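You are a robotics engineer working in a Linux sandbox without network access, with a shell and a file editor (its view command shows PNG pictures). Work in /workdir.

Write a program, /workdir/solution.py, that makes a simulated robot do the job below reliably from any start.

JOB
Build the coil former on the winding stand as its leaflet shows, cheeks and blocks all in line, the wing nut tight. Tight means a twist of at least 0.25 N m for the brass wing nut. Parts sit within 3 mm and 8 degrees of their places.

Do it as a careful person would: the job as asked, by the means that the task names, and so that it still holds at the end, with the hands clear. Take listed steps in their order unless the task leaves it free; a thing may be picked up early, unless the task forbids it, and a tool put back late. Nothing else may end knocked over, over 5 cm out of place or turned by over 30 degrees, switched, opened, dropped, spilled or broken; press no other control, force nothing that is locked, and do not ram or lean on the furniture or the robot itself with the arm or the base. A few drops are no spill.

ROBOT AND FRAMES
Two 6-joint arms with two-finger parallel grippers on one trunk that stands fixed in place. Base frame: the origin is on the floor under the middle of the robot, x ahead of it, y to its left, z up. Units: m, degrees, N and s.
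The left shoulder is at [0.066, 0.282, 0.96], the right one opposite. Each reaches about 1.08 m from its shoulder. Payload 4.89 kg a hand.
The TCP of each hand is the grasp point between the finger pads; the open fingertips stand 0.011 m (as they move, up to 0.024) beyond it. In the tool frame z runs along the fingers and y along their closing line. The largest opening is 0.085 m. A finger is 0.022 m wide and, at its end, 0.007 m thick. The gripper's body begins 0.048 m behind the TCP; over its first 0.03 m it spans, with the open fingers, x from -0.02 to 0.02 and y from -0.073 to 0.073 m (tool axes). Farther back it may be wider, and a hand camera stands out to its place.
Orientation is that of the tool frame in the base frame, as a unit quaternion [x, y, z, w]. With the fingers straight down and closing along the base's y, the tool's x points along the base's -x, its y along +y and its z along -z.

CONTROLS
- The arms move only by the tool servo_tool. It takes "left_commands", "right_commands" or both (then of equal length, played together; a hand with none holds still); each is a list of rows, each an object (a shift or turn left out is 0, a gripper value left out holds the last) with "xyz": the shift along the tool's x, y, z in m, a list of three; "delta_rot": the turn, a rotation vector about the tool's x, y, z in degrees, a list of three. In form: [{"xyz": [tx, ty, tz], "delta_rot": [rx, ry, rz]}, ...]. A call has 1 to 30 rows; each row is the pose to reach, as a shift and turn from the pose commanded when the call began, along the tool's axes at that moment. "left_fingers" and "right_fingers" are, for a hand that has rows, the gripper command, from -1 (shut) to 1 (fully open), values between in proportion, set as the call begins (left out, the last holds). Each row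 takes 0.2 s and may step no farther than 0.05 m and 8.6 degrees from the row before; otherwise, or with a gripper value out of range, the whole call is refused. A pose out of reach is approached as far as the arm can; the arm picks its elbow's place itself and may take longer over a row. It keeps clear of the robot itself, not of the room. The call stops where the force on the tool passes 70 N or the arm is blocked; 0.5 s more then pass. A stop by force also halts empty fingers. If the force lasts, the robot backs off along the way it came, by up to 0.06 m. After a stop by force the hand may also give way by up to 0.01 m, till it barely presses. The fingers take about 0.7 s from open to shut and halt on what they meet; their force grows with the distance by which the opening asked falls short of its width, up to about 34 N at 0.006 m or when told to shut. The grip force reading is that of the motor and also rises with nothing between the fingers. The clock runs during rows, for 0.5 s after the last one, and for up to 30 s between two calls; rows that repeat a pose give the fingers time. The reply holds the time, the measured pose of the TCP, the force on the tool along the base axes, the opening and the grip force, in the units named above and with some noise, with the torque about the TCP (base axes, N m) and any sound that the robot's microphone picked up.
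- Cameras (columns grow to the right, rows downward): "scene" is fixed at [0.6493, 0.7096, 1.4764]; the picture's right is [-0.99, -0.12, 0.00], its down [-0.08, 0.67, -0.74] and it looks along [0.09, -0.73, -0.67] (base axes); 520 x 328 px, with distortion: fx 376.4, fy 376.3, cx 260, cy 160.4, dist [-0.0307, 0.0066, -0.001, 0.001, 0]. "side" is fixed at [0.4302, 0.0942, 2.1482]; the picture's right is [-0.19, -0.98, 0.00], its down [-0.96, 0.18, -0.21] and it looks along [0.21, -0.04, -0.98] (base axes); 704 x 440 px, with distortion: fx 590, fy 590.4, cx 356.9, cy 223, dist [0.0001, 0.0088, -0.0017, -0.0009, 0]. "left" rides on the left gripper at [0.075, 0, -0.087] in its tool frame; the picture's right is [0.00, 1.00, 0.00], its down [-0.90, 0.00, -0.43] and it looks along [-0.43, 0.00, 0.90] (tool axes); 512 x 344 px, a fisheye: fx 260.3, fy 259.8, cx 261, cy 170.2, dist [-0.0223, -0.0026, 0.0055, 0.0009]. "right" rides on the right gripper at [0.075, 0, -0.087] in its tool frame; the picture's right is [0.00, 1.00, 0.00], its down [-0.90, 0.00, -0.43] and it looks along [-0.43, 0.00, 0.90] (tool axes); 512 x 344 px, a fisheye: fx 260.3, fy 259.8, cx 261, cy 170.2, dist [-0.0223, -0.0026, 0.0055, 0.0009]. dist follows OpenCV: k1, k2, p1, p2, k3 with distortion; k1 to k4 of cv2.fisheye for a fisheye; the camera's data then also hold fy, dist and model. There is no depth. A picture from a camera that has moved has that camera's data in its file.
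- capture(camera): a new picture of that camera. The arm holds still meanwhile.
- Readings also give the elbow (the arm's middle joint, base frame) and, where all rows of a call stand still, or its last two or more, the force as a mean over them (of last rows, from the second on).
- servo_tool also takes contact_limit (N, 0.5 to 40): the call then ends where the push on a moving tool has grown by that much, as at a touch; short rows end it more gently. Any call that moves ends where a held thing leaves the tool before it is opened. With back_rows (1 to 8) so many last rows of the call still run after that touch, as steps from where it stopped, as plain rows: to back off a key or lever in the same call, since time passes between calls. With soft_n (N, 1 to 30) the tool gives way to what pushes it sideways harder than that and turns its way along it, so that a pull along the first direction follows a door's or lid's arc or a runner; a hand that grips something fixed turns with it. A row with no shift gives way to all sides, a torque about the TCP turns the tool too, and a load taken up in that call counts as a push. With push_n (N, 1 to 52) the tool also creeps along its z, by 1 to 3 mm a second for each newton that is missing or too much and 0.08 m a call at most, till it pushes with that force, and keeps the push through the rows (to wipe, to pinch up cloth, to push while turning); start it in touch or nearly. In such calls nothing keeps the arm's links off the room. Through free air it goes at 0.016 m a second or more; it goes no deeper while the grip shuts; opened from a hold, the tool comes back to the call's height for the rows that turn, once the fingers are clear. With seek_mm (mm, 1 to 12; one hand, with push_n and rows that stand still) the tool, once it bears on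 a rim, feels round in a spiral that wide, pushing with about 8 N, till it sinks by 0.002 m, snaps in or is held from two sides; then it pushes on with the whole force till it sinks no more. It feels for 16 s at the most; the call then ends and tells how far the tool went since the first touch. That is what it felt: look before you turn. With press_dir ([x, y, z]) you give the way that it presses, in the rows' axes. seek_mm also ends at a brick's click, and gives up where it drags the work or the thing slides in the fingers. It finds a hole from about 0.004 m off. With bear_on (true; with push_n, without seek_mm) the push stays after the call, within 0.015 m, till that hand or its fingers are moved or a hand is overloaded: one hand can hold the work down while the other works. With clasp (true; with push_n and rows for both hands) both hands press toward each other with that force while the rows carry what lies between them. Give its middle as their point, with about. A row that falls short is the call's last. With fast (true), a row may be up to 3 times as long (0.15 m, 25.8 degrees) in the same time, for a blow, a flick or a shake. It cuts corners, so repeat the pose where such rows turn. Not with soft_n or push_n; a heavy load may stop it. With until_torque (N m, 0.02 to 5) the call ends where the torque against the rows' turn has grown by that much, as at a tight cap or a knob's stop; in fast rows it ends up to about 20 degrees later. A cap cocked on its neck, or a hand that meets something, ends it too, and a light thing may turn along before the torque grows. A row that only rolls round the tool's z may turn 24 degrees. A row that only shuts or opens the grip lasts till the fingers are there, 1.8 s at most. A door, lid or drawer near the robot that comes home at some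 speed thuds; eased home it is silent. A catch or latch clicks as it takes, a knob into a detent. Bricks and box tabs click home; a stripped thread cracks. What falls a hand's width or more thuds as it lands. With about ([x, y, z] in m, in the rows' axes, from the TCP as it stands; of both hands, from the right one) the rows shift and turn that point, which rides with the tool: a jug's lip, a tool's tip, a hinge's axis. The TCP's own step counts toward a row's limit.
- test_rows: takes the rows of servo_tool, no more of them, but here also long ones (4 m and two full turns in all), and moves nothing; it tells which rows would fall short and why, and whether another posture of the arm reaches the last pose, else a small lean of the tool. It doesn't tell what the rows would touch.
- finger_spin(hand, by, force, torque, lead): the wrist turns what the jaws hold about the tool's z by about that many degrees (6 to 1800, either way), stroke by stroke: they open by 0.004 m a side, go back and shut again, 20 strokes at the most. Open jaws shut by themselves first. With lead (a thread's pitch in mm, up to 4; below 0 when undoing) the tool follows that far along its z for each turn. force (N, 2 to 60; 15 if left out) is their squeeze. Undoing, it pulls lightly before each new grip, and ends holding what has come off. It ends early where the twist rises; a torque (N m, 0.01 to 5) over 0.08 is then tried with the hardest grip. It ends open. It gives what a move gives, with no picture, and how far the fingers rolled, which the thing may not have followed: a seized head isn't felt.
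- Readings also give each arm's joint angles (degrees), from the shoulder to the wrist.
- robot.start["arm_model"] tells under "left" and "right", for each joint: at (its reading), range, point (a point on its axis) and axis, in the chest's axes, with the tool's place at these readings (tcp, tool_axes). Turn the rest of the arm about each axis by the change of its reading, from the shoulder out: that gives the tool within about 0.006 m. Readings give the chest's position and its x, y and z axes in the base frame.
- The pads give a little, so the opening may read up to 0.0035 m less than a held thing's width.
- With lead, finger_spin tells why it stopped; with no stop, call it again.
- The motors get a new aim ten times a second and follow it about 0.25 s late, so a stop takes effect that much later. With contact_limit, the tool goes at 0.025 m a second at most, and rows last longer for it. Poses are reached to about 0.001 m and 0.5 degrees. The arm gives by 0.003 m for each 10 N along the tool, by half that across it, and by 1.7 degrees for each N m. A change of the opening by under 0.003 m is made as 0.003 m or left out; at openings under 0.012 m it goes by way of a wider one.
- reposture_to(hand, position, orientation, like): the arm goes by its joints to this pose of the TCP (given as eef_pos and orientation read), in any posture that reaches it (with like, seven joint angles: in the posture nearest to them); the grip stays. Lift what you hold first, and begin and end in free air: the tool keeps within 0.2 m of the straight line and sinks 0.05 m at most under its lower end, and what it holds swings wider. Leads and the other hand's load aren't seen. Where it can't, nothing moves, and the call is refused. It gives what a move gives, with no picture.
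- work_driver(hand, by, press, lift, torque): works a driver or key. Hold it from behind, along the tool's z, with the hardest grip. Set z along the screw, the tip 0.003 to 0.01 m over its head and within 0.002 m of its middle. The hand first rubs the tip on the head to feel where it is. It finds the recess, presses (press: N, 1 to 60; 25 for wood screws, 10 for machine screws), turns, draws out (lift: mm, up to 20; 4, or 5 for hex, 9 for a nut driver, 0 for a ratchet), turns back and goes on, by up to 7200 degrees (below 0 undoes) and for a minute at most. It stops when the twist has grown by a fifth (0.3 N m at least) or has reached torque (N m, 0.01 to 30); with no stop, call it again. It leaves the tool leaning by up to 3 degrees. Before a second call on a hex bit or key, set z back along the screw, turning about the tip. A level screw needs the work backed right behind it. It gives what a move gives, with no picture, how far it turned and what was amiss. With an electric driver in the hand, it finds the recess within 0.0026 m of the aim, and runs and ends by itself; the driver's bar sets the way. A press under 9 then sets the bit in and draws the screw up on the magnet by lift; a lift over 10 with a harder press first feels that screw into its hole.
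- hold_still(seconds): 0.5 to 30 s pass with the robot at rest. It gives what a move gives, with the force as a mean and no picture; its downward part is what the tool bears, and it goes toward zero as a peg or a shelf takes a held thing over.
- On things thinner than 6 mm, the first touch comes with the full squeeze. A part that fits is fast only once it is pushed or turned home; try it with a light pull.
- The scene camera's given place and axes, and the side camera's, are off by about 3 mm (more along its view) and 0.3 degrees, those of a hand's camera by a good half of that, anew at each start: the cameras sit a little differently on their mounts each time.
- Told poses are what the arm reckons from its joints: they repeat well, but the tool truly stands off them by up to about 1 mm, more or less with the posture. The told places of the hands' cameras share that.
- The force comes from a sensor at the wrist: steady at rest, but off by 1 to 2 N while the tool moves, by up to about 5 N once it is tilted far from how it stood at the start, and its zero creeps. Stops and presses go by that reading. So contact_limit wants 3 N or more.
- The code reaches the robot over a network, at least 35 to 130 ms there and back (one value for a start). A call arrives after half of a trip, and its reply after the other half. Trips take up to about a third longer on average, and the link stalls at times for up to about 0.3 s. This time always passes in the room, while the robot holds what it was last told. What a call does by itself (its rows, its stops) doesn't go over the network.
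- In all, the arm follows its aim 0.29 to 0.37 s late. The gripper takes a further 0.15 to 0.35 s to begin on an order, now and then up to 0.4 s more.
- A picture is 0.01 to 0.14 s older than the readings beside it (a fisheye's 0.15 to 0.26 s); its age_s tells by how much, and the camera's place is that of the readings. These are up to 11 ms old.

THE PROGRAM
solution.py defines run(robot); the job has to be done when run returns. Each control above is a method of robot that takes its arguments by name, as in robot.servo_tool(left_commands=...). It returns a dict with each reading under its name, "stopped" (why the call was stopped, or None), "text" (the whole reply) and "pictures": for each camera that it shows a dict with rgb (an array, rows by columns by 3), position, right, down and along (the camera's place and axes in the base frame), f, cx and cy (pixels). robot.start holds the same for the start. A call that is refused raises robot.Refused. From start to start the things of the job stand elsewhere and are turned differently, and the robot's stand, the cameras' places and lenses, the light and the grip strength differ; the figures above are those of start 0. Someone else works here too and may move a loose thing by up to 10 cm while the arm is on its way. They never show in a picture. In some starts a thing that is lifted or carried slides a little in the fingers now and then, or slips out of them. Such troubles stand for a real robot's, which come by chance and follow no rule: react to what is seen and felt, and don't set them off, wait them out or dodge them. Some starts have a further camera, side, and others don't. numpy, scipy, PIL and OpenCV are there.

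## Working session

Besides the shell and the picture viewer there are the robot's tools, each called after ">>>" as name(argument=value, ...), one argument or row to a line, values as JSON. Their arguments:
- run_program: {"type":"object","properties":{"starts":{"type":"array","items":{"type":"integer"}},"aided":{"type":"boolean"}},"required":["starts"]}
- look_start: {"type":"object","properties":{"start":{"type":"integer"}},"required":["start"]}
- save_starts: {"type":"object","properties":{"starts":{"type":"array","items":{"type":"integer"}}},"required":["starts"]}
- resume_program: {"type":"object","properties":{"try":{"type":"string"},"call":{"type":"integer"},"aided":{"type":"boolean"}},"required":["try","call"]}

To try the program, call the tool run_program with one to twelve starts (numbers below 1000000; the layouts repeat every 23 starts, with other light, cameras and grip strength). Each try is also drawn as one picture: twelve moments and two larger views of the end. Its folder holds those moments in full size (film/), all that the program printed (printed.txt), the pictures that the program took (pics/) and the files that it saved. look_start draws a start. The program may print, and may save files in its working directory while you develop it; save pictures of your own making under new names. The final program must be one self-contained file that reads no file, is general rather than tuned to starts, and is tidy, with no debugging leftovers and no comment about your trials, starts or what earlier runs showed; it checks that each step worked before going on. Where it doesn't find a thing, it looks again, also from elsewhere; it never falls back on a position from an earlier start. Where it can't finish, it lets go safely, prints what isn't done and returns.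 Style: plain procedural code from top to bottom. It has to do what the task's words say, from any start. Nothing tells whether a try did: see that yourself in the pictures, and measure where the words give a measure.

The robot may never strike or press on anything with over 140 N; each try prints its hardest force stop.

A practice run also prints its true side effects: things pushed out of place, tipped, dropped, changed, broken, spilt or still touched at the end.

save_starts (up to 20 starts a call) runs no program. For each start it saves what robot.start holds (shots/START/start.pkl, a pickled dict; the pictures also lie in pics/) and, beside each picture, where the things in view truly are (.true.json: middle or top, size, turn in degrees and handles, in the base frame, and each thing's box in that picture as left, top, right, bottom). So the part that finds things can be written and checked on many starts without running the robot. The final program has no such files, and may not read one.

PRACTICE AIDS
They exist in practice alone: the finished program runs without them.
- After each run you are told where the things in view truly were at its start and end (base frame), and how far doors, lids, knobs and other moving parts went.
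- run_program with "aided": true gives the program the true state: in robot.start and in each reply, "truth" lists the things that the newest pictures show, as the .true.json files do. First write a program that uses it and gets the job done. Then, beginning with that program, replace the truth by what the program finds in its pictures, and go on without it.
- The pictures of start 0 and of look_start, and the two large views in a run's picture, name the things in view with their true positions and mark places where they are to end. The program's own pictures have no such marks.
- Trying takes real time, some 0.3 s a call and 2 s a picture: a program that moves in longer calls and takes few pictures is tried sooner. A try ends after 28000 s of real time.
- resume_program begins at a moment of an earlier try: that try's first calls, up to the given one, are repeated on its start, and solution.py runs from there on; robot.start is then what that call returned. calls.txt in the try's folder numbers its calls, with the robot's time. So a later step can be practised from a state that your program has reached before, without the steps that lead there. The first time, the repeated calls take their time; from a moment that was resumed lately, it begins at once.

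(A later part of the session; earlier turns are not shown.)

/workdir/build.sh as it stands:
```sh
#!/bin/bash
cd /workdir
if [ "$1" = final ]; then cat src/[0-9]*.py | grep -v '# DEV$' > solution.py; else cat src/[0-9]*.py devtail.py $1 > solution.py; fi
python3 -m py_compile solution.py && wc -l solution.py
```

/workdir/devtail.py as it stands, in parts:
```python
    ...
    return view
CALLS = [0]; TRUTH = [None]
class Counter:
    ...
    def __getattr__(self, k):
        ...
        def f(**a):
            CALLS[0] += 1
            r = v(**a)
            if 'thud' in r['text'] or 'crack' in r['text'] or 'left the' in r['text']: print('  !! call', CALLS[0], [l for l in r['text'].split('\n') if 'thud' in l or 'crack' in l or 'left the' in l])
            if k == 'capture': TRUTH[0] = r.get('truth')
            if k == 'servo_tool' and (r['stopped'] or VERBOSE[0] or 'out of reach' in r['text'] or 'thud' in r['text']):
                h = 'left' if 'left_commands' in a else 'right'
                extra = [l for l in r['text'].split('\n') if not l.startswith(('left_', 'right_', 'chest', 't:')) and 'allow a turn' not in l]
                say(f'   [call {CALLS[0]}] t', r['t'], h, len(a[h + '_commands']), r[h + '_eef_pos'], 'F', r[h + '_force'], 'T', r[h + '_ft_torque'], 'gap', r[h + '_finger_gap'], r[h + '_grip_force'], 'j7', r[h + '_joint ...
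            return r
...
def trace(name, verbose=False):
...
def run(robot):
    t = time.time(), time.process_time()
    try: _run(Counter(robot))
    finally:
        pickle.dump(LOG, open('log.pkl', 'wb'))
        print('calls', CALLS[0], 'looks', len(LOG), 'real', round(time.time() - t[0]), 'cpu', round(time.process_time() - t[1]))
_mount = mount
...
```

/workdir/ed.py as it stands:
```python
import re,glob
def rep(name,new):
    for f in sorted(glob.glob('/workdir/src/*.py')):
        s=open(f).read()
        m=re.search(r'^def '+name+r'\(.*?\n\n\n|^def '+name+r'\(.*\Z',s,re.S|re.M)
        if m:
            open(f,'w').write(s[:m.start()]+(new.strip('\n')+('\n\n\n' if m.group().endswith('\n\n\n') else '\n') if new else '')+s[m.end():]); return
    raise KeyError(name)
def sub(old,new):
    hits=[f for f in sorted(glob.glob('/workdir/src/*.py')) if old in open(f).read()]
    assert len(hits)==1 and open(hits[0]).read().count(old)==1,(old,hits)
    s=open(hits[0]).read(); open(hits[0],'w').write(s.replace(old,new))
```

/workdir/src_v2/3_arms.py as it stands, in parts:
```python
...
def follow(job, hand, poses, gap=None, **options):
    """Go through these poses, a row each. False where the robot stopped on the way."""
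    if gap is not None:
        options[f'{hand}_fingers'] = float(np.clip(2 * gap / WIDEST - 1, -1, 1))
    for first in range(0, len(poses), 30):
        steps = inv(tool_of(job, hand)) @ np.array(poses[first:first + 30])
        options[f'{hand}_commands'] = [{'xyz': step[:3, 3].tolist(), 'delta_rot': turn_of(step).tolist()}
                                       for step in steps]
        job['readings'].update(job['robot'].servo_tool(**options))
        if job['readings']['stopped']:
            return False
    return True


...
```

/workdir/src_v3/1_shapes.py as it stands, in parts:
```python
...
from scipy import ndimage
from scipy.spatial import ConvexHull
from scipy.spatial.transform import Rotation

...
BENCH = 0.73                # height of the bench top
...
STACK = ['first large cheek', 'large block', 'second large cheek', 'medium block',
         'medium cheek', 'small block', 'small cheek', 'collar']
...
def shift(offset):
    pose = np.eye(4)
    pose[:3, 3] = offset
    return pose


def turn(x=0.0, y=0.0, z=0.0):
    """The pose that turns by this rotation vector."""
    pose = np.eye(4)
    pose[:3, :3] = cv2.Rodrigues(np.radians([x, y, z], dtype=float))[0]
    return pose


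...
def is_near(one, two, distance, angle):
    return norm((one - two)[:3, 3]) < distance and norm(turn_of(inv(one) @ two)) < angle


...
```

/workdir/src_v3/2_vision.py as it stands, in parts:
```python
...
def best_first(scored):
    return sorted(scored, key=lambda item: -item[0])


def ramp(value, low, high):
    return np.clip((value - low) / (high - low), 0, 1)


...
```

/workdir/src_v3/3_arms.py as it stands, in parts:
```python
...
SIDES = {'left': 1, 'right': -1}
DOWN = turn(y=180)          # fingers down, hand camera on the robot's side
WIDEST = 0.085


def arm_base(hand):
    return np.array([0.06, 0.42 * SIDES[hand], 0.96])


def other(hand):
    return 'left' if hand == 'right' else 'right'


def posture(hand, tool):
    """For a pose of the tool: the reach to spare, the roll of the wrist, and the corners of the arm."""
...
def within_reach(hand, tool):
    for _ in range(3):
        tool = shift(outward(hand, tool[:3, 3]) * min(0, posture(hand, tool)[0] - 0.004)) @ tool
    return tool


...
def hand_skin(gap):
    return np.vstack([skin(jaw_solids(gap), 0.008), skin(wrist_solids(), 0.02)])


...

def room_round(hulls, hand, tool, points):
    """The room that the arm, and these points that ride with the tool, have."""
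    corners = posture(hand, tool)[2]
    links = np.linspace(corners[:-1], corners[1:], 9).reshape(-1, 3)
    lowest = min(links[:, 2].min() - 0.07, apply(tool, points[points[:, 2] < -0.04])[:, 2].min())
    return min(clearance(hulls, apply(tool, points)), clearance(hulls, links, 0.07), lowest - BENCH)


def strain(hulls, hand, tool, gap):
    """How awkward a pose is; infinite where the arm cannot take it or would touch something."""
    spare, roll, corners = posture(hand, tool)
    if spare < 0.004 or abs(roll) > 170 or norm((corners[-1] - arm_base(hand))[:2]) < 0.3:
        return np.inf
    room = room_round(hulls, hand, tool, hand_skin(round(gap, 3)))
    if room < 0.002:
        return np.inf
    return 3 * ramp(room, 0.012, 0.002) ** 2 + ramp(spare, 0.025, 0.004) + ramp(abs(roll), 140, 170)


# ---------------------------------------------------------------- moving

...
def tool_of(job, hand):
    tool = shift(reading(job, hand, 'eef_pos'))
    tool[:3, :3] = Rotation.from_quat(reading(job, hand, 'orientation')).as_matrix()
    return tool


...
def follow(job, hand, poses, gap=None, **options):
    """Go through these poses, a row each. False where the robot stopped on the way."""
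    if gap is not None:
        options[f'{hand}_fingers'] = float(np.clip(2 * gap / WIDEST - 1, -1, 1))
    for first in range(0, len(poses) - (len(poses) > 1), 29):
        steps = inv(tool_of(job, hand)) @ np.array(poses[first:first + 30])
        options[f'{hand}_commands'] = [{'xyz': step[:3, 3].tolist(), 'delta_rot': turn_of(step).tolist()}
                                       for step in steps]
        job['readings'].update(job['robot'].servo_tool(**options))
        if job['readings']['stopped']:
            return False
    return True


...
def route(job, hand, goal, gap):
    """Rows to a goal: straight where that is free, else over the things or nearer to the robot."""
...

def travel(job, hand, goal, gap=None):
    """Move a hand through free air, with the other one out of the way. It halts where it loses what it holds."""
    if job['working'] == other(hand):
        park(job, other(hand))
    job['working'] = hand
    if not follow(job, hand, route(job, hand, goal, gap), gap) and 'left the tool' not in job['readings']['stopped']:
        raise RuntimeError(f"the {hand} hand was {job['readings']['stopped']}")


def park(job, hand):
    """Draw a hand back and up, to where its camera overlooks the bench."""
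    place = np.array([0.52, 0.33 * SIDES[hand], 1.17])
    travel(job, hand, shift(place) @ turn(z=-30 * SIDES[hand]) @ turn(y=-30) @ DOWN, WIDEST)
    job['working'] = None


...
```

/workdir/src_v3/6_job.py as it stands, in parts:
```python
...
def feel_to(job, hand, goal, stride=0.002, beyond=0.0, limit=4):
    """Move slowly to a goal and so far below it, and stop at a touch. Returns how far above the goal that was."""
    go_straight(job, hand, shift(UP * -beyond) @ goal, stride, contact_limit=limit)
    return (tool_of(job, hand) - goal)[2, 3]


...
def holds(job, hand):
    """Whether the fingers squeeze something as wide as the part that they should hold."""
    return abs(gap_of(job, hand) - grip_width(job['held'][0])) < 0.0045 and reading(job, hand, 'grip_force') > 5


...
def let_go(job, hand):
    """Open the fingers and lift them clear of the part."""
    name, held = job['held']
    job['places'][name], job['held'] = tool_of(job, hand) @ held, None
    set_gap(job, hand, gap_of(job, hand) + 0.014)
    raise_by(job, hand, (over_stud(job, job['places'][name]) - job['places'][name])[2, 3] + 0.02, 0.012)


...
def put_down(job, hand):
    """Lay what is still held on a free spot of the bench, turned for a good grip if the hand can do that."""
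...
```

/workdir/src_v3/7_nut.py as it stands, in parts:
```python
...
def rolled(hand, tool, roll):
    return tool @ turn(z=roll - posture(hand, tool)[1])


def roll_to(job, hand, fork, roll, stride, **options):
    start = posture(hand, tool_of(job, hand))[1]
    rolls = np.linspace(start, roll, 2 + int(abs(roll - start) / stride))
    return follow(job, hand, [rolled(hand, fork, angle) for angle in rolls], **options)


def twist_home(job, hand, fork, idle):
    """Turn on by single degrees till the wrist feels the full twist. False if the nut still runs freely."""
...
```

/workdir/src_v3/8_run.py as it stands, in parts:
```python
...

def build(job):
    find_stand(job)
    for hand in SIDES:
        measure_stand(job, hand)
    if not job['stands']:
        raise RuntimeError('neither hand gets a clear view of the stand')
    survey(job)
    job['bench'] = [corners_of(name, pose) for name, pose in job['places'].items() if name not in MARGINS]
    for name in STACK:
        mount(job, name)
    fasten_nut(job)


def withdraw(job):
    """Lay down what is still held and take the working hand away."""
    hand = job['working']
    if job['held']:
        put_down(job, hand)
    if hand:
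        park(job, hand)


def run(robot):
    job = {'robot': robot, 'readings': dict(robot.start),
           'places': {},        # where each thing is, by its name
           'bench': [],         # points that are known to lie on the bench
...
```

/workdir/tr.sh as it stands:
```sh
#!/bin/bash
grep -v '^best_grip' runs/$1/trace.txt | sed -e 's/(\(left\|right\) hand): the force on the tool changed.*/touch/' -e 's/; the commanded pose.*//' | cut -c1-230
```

```bash
cd /workdir && python3 - <<'EOF'
from ed import *
sub("from scipy.spatial import ConvexHull\n","from scipy.spatial import ConvexHull, distance_matrix\n")
sub('''def room_round(hulls, hand, tool, points):
    """The room that the arm, and these points that ride with the tool, have."""
    corners = posture(hand, tool)[2]
    links = np.linspace(corners[:-1], corners[1:], 9).reshape(-1, 3)
''','''def along_line(corners):
    return np.linspace(corners[:-1], corners[1:], 9).reshape(-1, 3)


@functools.cache
def parked_arm(hand):
    return along_line(np.vstack([posture(hand, PARKED[hand])[2], PARKED[hand][:3, 3]]))


def room_round(hulls, hand, tool, points):
    """The room that the arm, and these points that ride with the tool, have."""
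    links = along_line(posture(hand, tool)[2])
''')
rep('strain','''def strain(hulls, hand, tool, gap):
    """How awkward a pose is; infinite where the arm cannot take it, would touch something or is under the other."""
    spare, roll, corners = posture(hand, tool)
    if spare < 0.004 or abs(roll) > 170 or norm((corners[-1] - arm_base(hand))[:2]) < 0.3:
        return np.inf
    room = room_round(hulls, hand, tool, hand_skin(round(gap, 3)))
    between = distance_matrix(np.vstack([corners, tool[:3, 3]])[:, :2], parked_arm(other(hand))[:, :2]).min()
    if room < 0.002 or between < 0.15:
        return np.inf
    return (3 * ramp(room, 0.012, 0.002) ** 2 + ramp(spare, 0.025, 0.004) + ramp(abs(roll), 140, 170)
            + ramp(between, 0.22, 0.15))
''')
sub("WIDEST = 0.085\n","""WIDEST = 0.085
PARKED = {hand: shift([0.52, 0.33 * side, 1.17]) @ turn(z=-30 * side) @ turn(y=-30) @ DOWN
          for hand, side in SIDES.items()}
""")
rep('park','''def park(job, hand):
    """Draw a hand back and up, to where its camera overlooks the bench."""
    travel(job, hand, PARKED[hand], WIDEST)
    job['working'] = None
''')
rep('travel','''def travel(job, hand, goal, gap=None):
    """Move a hand through free air, with the other one out of the way. It halts where it loses what it holds."""
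    if job['working'] == other(hand):
        park(job, other(hand))
    job['working'] = hand
    follow(job, hand, route(job, hand, goal, gap), gap)
    stopped = job['readings']['stopped'] or ''
    if 'left the tool' not in stopped and not is_near(tool_of(job, hand), within_reach(hand, goal), 0.01, 5):
        raise RuntimeError(f"the {hand} hand {stopped or 'fell short of its goal'}")
''')
rep('withdraw','''def withdraw(job):
    """Lay down what is still held, straight below the hand if it gets nowhere else, and take that hand away."""
    hand = job['working']
    if job['held']:
        try:
            put_down(job, hand)
        except (RuntimeError, job['robot'].Refused):
            feel_to(job, hand, tool_of(job, hand), 0.004, tool_of(job, hand)[2, 3] - BENCH)
            let_go(job, hand)
    if hand:
        park(job, hand)
''')
EOF
cat t_cover.py; cat t_plan.py
```

```text
exec(open('dev.py').read())
jobs=pickle.load(open('jobs.pkl','rb')); rng=np.random.default_rng(int(sys.argv[1]))
cnt={}
for s,job in jobs.items():
    job['bench']=[corners_of(n,p) for n,p in job['places'].items() if n not in MARGINS]
    for n in PARTS:
        st=job['places']['stand'][:3,3]; p0=job['places'][n][:3,3]
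        for k in range(1):
            for _ in range(200):
                p=(p0+(st-p0)*rng.random()+rng.normal(0,.04,3))*LEVEL+UP*BENCH
                rest=np.eye(4) if 'cheek' in n else SHAPES[n]['rests'][int(rng.random()**2*len(SHAPES[n]['rests']))]
                pose=shift(p)@turn(z=rng.random()*360)@rest
                if clearance(obstacles(job,[n]),apply(pose,skin(SHAPES[n]['solids'],.008)))>0: break
            j=dict(job,places={**job['places'],n:pose})
            r='grip' if best_grip(j,n) else 'drag' if best_drag(j,n) else 'none'
            cnt[r]=cnt.get(r,0)+1
            if r=='none': print(s,n,brief(inv(shift(st))@pose),len(list(drag_ways(j,n))),flush=True); pickle.dump((j,n),open(f'/tmp/none_{s}_{n[:8].replace(" ","")}.pkl','wb'))
        job['places'][n]=seat_of(job,'left',n); job['mounted'].append(n)
print(cnt)
exec(open('dev.py').read())
jobs=pickle.load(open('jobs.pkl','rb'))
for s,job in jobs.items():
    line=''; t=time.time(); job['bench']=[corners_of(n,p) for n,p in job['places'].items() if n not in MARGINS]
    for n in STACK+[NUT]:
        b=best_grip(job,n)
        if b is None: d=best_drag(job,n); line+=f' | DRAG {d and (d[0],round(180-tilt_of(d[1])),d[2])}'
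        else:
            h,T,g=b; held=inv(T)@job['places'][n]; hl=obstacles(job,[n]+job['mounted'])
            c,goal=best_goal(job,hl,h,n,held,seats(job,h,n))
            line+=f" | {h[0]}{np.degrees(np.arcsin(-T[2,0])):4.0f}{'t' if g<grip_width(n)+.01 else ' '}{held[0,3]*1000:3.0f} {c:3.1f}"
        job['places'][n]=seat_of(job,'left',n); job['mounted'].append(n)
    print(f'{s:2}',line,round(time.time()-t))
```

```bash
cd /workdir && export OMP_NUM_THREADS=1 && (python3 t_cover.py 5 > /tmp/c.txt 2>&1 &  python3 t_plan.py; wait; cat /tmp/c.txt)
```

```text
 0  | l -30  -3 0.3 | r -30  -8 0.4 | l -30  -3 0.3 | l -30  -8 0.1 | l -30  -3 0.1 | r -10  -2 0.1 | l -20  -1 0.1 | r -30  -9 0.1 | r  40 -11 0.1 1
 1  | l -30  -3 0.3 | l -30  -8 0.3 | l -30  -3 0.3 | r -30  -8 0.1 | l -30  -3 0.1 | r -30  -8 0.1 | r -30  -3 0.1 | r -30  -9 0.1 | r  20 -18 2.1 1
 2  | l -30  -3 0.3 | l -30  -8 0.3 | l -30  -3 0.3 | r -30  -8 0.1 | l -30  -3 0.1 | r -30  -8 0.1 | l  30   3 0.5 | r -30  -9 0.1 | r  40 -11 0.1 1
 3  | l -30  -3 0.2 | r -20   9 0.2 | l -30  -3 0.2 | r  30 -11 0.4 | l -30  -3 0.0 | r -30  -8 0.2 | l -30  -3 0.0 | l -30  -9 0.0 | DRAG ('right', 40, array([-0.01, -0.08,  0.  ])) 4
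 4  | l  30   3 0.7 | r -30  -8 0.3 | r -30  -3 0.3 | r -30  -8 0.1 | l -30  -3 0.1 | l -30  -8 0.1 | l -30  -3 0.1 | DRAG ('left', 50, array([0.03, 0.03, 0.  ])) | r  40 -11 0.1 7
 5  | l -30  -3 0.3 | r -30  -8 0.4 | l -30  -3 0.3 | l -30  11 0.1 | l -30  -3 0.1 | l -30  -8 0.1 | l -30  -3 0.1 | r -30  -9 0.1 | r  40 -11 0.1 1
 6  | l -30  -3 0.3 | r -30  -8 0.4 | l -30  -3 0.3 | DRAG ('right', 0, array([-0.07, -0.04,  0.  ])) | l -30  -3 0.1 | r -30  -8 0.1 | l -30  -3 0.1 | l -30  -9 0.1 | r  40 -11 0.1 7
 7  | l -30  -3 0.3 | r -30  -8 0.4 | l -30  -3 0.3 | l -30  -8 0.1 | l -30  -3 0.1 | r -40 -11 0.1 | l -30  -3 0.1 | r -30  -9 0.1 | r  40 -11 0.1 1
 8  | l -30  -3 0.3 | r -30  -8 0.3 | l -30  -3 0.3 | r -30  -8 0.1 | l -30  -3 0.1 | l -48t -7 0.1 | l -30  -3 0.1 | r -48 -13 0.1 | r  40 -11 0.1 2
 9  | l  30   3 0.7 | r -30  -8 0.3 | l -30  -3 0.3 | r -48t  2 0.1 | l -30  -3 0.1 | r -30  -8 0.1 | r -30  -3 0.1 | r -30  -9 0.1 | r  40 -11 0.1 1
10  | l  30   3 0.7 | r -30  -8 0.4 | l -30  -3 0.3 | l -30  -8 0.1 | l -30  -3 0.1 | r -30  -8 0.1 | l -10  -0 0.1 | l -30  -9 0.1 | r  20 -18 2.1 1
11  | l -30  -3 0.3 | r -30  -8 0.4 | l -30  -3 0.3 | r -30  -8 0.1 | l -30  -3 0.1 | l -30  -8 0.1 | l  30   3 0.5 | r -30  -9 0.1 | r  40 -11 0.1 1
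12  | l  30   3 0.7 | l -30  -8 0.3 | l -30  -3 0.3 | r -30  -8 0.1 | l -30  -3 0.1 | l -30  -8 0.1 | l -10  -0 0.1 | r -30  -9 0.1 | r  40 -11 0.1 1
13  | l  30   3 0.7 | l -30  -8 0.3 | l -30  -3 0.3 | l -30  -8 0.1 | l -30  -3 0.1 | r -30  -8 0.1 | l -10  -0 0.1 | r -30  -9 0.1 | r  40 -11 0.1 1
14  | r -40  -5 0.1 | r -30  -8 0.3 | l -30  -3 0.3 | r -30  -8 0.1 | l -30  -3 0.1 | r -30  -8 0.1 | l -20  -1 0.3 | r -30  -9 0.1 | r  40 -11 0.1 1
15  | l -30  -3 0.3 | r -30  -8 0.5 | l -30  -3 0.3 | r -30  -8 0.2 | l -30  -3 0.1 | l -30  -8 0.1 | l  30   3 0.5 | l -30  -9 0.1 | r  40 -11 0.1 1
16  | l  30   3 0.7 | r -30  -8 0.3 | l -30  -3 0.3 | r -20  -5 0.1 | l -30  -3 0.1 | r -30  -8 0.1 | r -30  -3 0.1 | r -30  -9 0.1 | r  40 -11 0.1 1
17  | l  30   3 0.7 | r -30  -8 0.3 | l -30  -3 0.3 | DRAG ('right', 20, array([-0.04, -0.07,  0.  ])) | l -30  -3 0.1 | r -10  -2 0.1 | r -40  -5 0.1 | r -30  -9 0.1 | r  40 -11 0.1 4
18  | l  30   3 0.7 | r  30   8 0.7 | l -30  -3 0.3 | r -10 -14 0.1 | l -30  -3 0.1 | r -30  -8 0.1 | r -40  -5 0.1 | r -30  -9 0.1 | r  40 -11 0.1 1
19  | l -30  -3 0.3 | r -30  -8 0.4 | l -30  -3 0.3 | r -30  -8 0.1 | l -30  -3 0.1 | r -30  -8 0.1 | l -30  -3 0.1 | l -30  -9 0.1 | r  40 -11 0.1 1
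20  | l -30  -3 0.2 | l -30  -8 0.3 | l -30  -3 0.2 | l -20  -5 0.0 | l -30  -3 0.0 | l -30  -8 0.0 | l -30  -3 0.0 | l -30  -9 0.0 | r -40 -18 inf 1
21  | l -30  -3 0.3 | r -48 -13 0.4 | l -30  -3 0.3 | l -30  -8 0.1 | l -30  -3 0.1 | r -48 -13 0.1 | l  30t  3 0.5 | r -30  -9 0.1 | l  40 -11 0.1 1
22  | l  30   3 0.7 | r -30  -8 0.4 | l -30  -3 0.3 | r -30   2 0.1 | l -30  -3 0.1 | r -30  -8 0.1 | r -30  -3 0.1 | r -30  -9 0.1 | r  40 -11 0.1 1
5 first large cheek <[ 22.2 -16.9  -0. ] yaw -156.5 tilt 0.0> 48
7 collar <[ 84.8 -18.   -0. ] yaw -149.0 tilt 0.0> 13
8 first large cheek <[ -7.7 228.5  -0. ] yaw -122.5 tilt 0.0> 27
10 first large cheek <[ 91.7 -11.1  -0. ] yaw 68.8 tilt 0.0> 0
14 first large cheek <[-33.2  99.3  -0. ] yaw 92.4 tilt 0.0> 48
15 first large cheek <[ 86.5 235.1  -0. ] yaw 62.9 tilt 0.0> 20
19 collar <[ 70.7 -17.7  13.7] yaw 169.7 tilt 90.0> 2
21 medium cheek <[88.1 25.5 -0. ] yaw -100.0 tilt 0.0> 2
21 small cheek <[84.4 19.5 -0. ] yaw 57.9 tilt 0.0> 0
22 first large cheek <[ 55.7 242.6  -0. ] yaw -110.5 tilt 0.0> 16
22 medium cheek <[74.7 23.6 -0. ] yaw 88.8 tilt 0.0> 0
{'grip': 148, 'drag': 48, 'none': 11}
```

```bash
cd /workdir && for r in 020_start2316 020_start2303 020_start2301; do ./tr.sh $r | grep -B9 '^run_down' | cut -c1-200; done
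```

```text
   [call 289] t 700.0 right 12 [0.8505, -0.0907, 0.8796] F [0.4, -1.1, 0.9] T [0.11, 0.07, 0.01] gap 0.0684 0.0 j7 -107.3 
   [call 290] t 701.9 right 3 [0.8506, -0.0908, 0.8795] F [0.1, -0.5, 1.1] T [0.05, 0.02, 0.01] gap 0.0293 0.1 j7 -107.2 
set_gap(right) @290 -> 0.0293
   [call 291] t 710.0 right 30 [0.8497, -0.0898, 0.8785] F [1.2, -4.4, -1.5] T [0.68, 0.31, 2.46] gap 0.0389 33.1 j7 -39.4 
   [call 292] t 710.8 right 30 [0.8497, -0.09, 0.8787] F [-0.6, -2.6, 0.5] T [0.21, 0.07, 1.09] gap 0.0368 28.8 j7 -40.8 stopped in row 2 (right hand): the torque grew by the amount asked
   [call 293] t 712.1 right 2 [0.8497, -0.0898, 0.879] F [-1.2, -1.2, 0.3] T [0.19, 0.02, 0.4] gap 0.0287 13.8 j7 -49.5 stopped in row 2 (right hand): the held thing left the tool
   [call 294] t 714.6 right 3 [0.8497, -0.0897, 0.878] F [-0.2, -1.1, 0.8] T [0.14, -0.02, 0.0] gap 0.0679 0.1 j7 -49.5 
set_gap(right) @294 -> 0.0679
   [call 295] t 716.0 right 4 [0.8495, -0.0898, 0.9177] F [0.1, -0.9, 0.0] T [0.08, 0.01, -0.01] gap 0.0679 0.1 j7 -49.6 
run_down(right) @295 -> True
set_gap(left) @356 -> 0.0296
   [call 357] t 854.9 left 30 [0.6396, 0.1011, 0.8794] F [0.2, 1.2, 0.6] T [-0.18, -0.02, 0.04] gap 0.0299 0.7 j7 34.7 
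   [call 358] t 861.6 left 30 [0.6392, 0.1008, 0.8793] F [0.1, -1.5, 0.8] T [-0.11, -0.03, 0.03] gap 0.0296 0.0 j7 -38.0 
   [call 359] t 869.0 left 30 [0.6383, 0.1015, 0.8784] F [-5.2, -3.4, 1.2] T [-0.38, -0.37, 2.66] gap 0.0383 25.1 j7 -105.0 
   [call 360] t 870.1 left 3 [0.639, 0.1002, 0.8784] F [-1.3, -3.5, 1.1] T [-0.09, -0.13, 0.99] gap 0.036 13.8 j7 -103.5 stopped in row 3 (left hand): the torque grew by the amount asked
   [call 361] t 871.7 left 2 [0.6381, 0.1027, 0.8786] F [-1.4, 0.6, 0.4] T [-0.08, -0.01, 0.24] gap 0.0287 7.3 j7 -95.9 stopped in row 2 (left hand): the held thing left the tool
   [call 362] t 873.7 left 3 [0.6381, 0.1027, 0.8786] F [-0.4, 0.6, 0.7] T [-0.05, -0.06, -0.01] gap 0.0684 0.0 j7 -96.4 
set_gap(left) @362 -> 0.0684
   [call 363] t 875.2 left 4 [0.6387, 0.1022, 0.9182] F [0.1, 1.4, 1.3] T [-0.18, 0.02, -0.03] gap 0.0684 0.0 j7 -96.4 
run_down(left) @363 -> True
set_gap(left) @299 -> 0.0292
   [call 300] t 756.9 left 30 [0.8503, 0.0103, 0.8797] F [0.3, -0.8, 1.0] T [0.13, 0.05, 0.05] gap 0.0296 0.4 j7 34.8 
   [call 301] t 763.6 left 30 [0.8519, 0.01, 0.8793] F [-0.8, -1.0, 2.5] T [0.06, -0.13, 0.73] gap 0.0311 17.1 j7 -36.5 
   [call 302] t 765.2 left 30 [0.8522, 0.0097, 0.8793] F [2.1, -1.5, 1.1] T [0.1, 0.0, 0.42] gap 0.0296 13.2 j7 -42.7 stopped in row 5 (left hand): the torque grew by the amount asked
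   [call 303] t 766.3 left 3 [0.8502, 0.0102, 0.88] F [0.0, -0.5, 1.0] T [0.06, 0.03, 0.57] gap 0.0307 15.5 j7 -43.7 stopped in row 3 (left hand): the held thing left the tool
   [call 304] t 767.8 left 2 [0.8506, 0.0099, 0.8793] F [0.6, -0.7, 1.5] T [0.12, 0.09, -0.01] gap 0.0292 0.1 j7 -33.6 stopped in row 2 (left hand): the held thing left the tool
   [call 305] t 769.8 left 3 [0.8505, 0.0098, 0.8793] F [0.6, -0.7, 1.5] T [0.11, 0.1, -0.01] gap 0.0681 0.1 j7 -33.7 
set_gap(left) @305 -> 0.0681
   [call 306] t 771.3 left 4 [0.8506, 0.0098, 0.9192] F [0.2, -0.9, 0.6] T [0.14, 0.04, -0.02] gap 0.0681 0.0 j7 -33.6 
run_down(left) @306 -> True
```

```bash
cd /workdir && cat > t_tw.py <<'EOF'
import sys,re
for r in sys.argv[1:]:
    L=open(r+'/trace.txt').read().split('\n')
    for k,l in enumerate(L):
        if l.startswith('run_down'):
            C=[re.search(r't ([\d.]+) \w+ (\d+) .* T \[.*, (.*)\] gap ([\d.]+) [\d.]+ j7 ([-\d.]+) ?(stopped in row (\d+).*: the (\w+))?',m) for m in L[max(0,k-40):k] if '[call' in m]
            out=''
            for a,b in zip(C,C[1:]):
                if b[6] or abs(float(b[3]))>.12: out+=f" | {float(b[1])-float(a[1]):.1f}s {b[7] or '-'}/{b[2]}{(b[8] or '')[:1]} d{abs(float(b[5])-float(a[5])):.0f} T{b[3]} g{float(b[4])*1000:.1f}"
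            print(r[5:],out)
EOF
python3 t_tw.py runs/018* runs/020*
```

```text
018_start2302  | 4.7s 21/29t d47 T0.44 g30.0 | 1.1s 3/3h d2 T0.01 g38.4 | 1.3s -/3 d0 T0.75 g31.2 | 1.1s 1/1h d9 T0.03 g30.0
018_start2304  | 4.7s 21/30t d45 T0.59 g30.4 | 1.2s 1/1h d10 T0.01 g28.9
018_start2307  | 3.5s 15/29t d33 T0.57 g30.4 | 1.1s 1/1h d10 T0.01 g29.2
018_start2308  | 6.3s 29/29t d67 T0.46 g30.4 | 1.3s 1/1h d9 T0.0 g28.3
018_start2309  | 1.6s 5/30t d8 T0.59 g30.4 | 1.3s 1/1h d10 T0.02 g29.7
018_start2310  | 4.1s 18/29t d38 T0.59 g30.1 | 1.3s 1/1h d9 T0.01 g29.1
018_start2311  | 5.4s 25/30t d57 T0.14 g31.7 | 1.3s -/3 d0 T0.91 g30.2 | 1.4s 1/1h d8 T0.03 g28.8
018_start2312  | 5.2s 24/29t d52 T0.51 g30.1 | 1.4s 1/1h d9 T-0.02 g29.1
018_start2313  | 4.9s 22/29t d49 T0.52 g30.0 | 1.2s 1/1h d10 T0.0 g28.8
020_start2300  | 7.7s -/30 d67 T3.14 g36.1 | 1.0s 2/3t d0 T0.68 g33.6 | 1.2s 2/2h d9 T0.03 g29.1
020_start2301  | 6.7s -/30 d71 T0.73 g31.1 | 1.6s 5/30t d6 T0.42 g29.6 | 1.1s 3/3h d1 T0.57 g30.7 | 1.5s 2/2h d10 T-0.01 g29.2
020_start2303  | 7.4s -/30 d67 T2.66 g38.3 | 1.1s 3/3t d2 T0.99 g36.0 | 1.6s 2/2h d8 T0.24 g28.7
020_start2305  | 7.3s -/30 d66 T3.24 g37.6 | 1.0s 2/3t d1 T0.74 g33.6 | 1.3s 2/2h d8 T-0.02 g38.8
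020_start2314  | 1.2s -/3 d5 T0.17 g30.0 | 7.3s -/30 d67 T3.35 g38.1 | 1.0s 3/30t d1 T0.87 g34.3 | 1.2s 2/2h d8 T0.2 g26.7
020_start2315  | 7.7s -/30 d71 T0.9 g30.7 | 1.1s 3/30t d0 T0.59 g30.4 | 1.3s 2/2h d9 T0.03 g29.6
020_start2316  | 8.1s -/30 d68 T2.46 g38.9 | 0.8s 2/30t d1 T1.09 g36.8 | 1.3s 2/2h d9 T0.4 g28.7
020_start2318  | 7.3s -/30 d67 T3.16 g39.2 | 0.9s 2/30t d1 T0.88 g34.7 | 1.2s 2/2h d8 T0.24 g27.5
020_start2319  | 5.3s 24/30t d51 T0.61 g30.7 | 1.6s 2/2h d9 T-0.01 g29.1
020_start2320  | 4.4s 20/30t d40 T0.64 g31.2 | 1.4s 2/2h d9 T0.0 g34.0
020_start2321  | 6.8s -/30 d68 T2.4 g36.9 | 1.0s 3/4t d0 T0.8 g34.4 | 1.7s 2/2h d9 T-0.02 g31.6
```

```bash
cd /workdir && python3 - <<'EOF'
from ed import *
sub("for first in range(0, len(poses) - (len(poses) > 1), 29):","for first in range(0, len(poses), 30):")
rep('roll_to','''def roll_to(job, hand, fork, roll, stride, **options):
    """Roll the wrist. The first row also sets the pose right, so it is short; a torque stop needs it to turn."""
    first = posture(hand, tool_of(job, hand))[1]
    first += np.clip(roll - first, -4, 4)
    rolls = np.linspace(first, roll, 2 + int(abs(roll - first) / stride))
    return follow(job, hand, [rolled(hand, fork, angle) for angle in rolls], **options)
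''')
sub('''    job['bench'] = [corners_of''','''    take_back_cheek_first(job)
    job['bench'] = [corners_of''')
sub('''def build(job):''','''def take_back_cheek_first(job):
    """The two large cheeks are alike; the one that lies farther back on the board goes on first."""
    names = [name for name in STACK if 'large cheek' in name and name in job['places']]
    poses = best_first(((inv(job['places']['leaflet']) @ job['places'][name])[1, 3], job['places'][name]) for name in names)
    job['places'].update((name, pose) for name, (_, pose) in zip(names, poses))


def build(job):''')
s=open('devtail.py').read()
s=s.replace("            if k == 'capture': TRUTH","            if k == 'servo_tool': PEAK[0] = max(PEAK[0], abs(r['left_ft_torque'][2]), abs(r['right_ft_torque'][2])); PEAK[1] = max(PEAK[1], norm(r['left_force']), norm(r['right_force']))\n            if k == 'servo_tool' and 'out of reach' in r['text']: print('  !! short', CALLS[0])\n            if k == 'capture': TRUTH")
s=s.replace("CALLS = [0];","PEAK = [0, 0]; CALLS = [0];").replace("print('calls', CALLS[0],","print('peak twist', PEAK[0], 'force', round(PEAK[1], 1), 'calls', CALLS[0],")
s=s.replace("if 'thud' in r['text'] or 'crack' in r['text'] or 'left the' in r['text']: print(","if 'thud' in r['text'] or 'crack' in r['text'] or 'left the' in r['text'] and 'run_down' not in [x.name for x in traceback.extract_stack()]: print(")
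s=s.replace("[l for l in r['text'].split('\\n') if 'thud'","[l[:40] for l in r['text'].split('\\n') if 'thud'")
open('devtail.py','w').write(s)
EOF
./build.sh
```

```text
1509 solution.py
```

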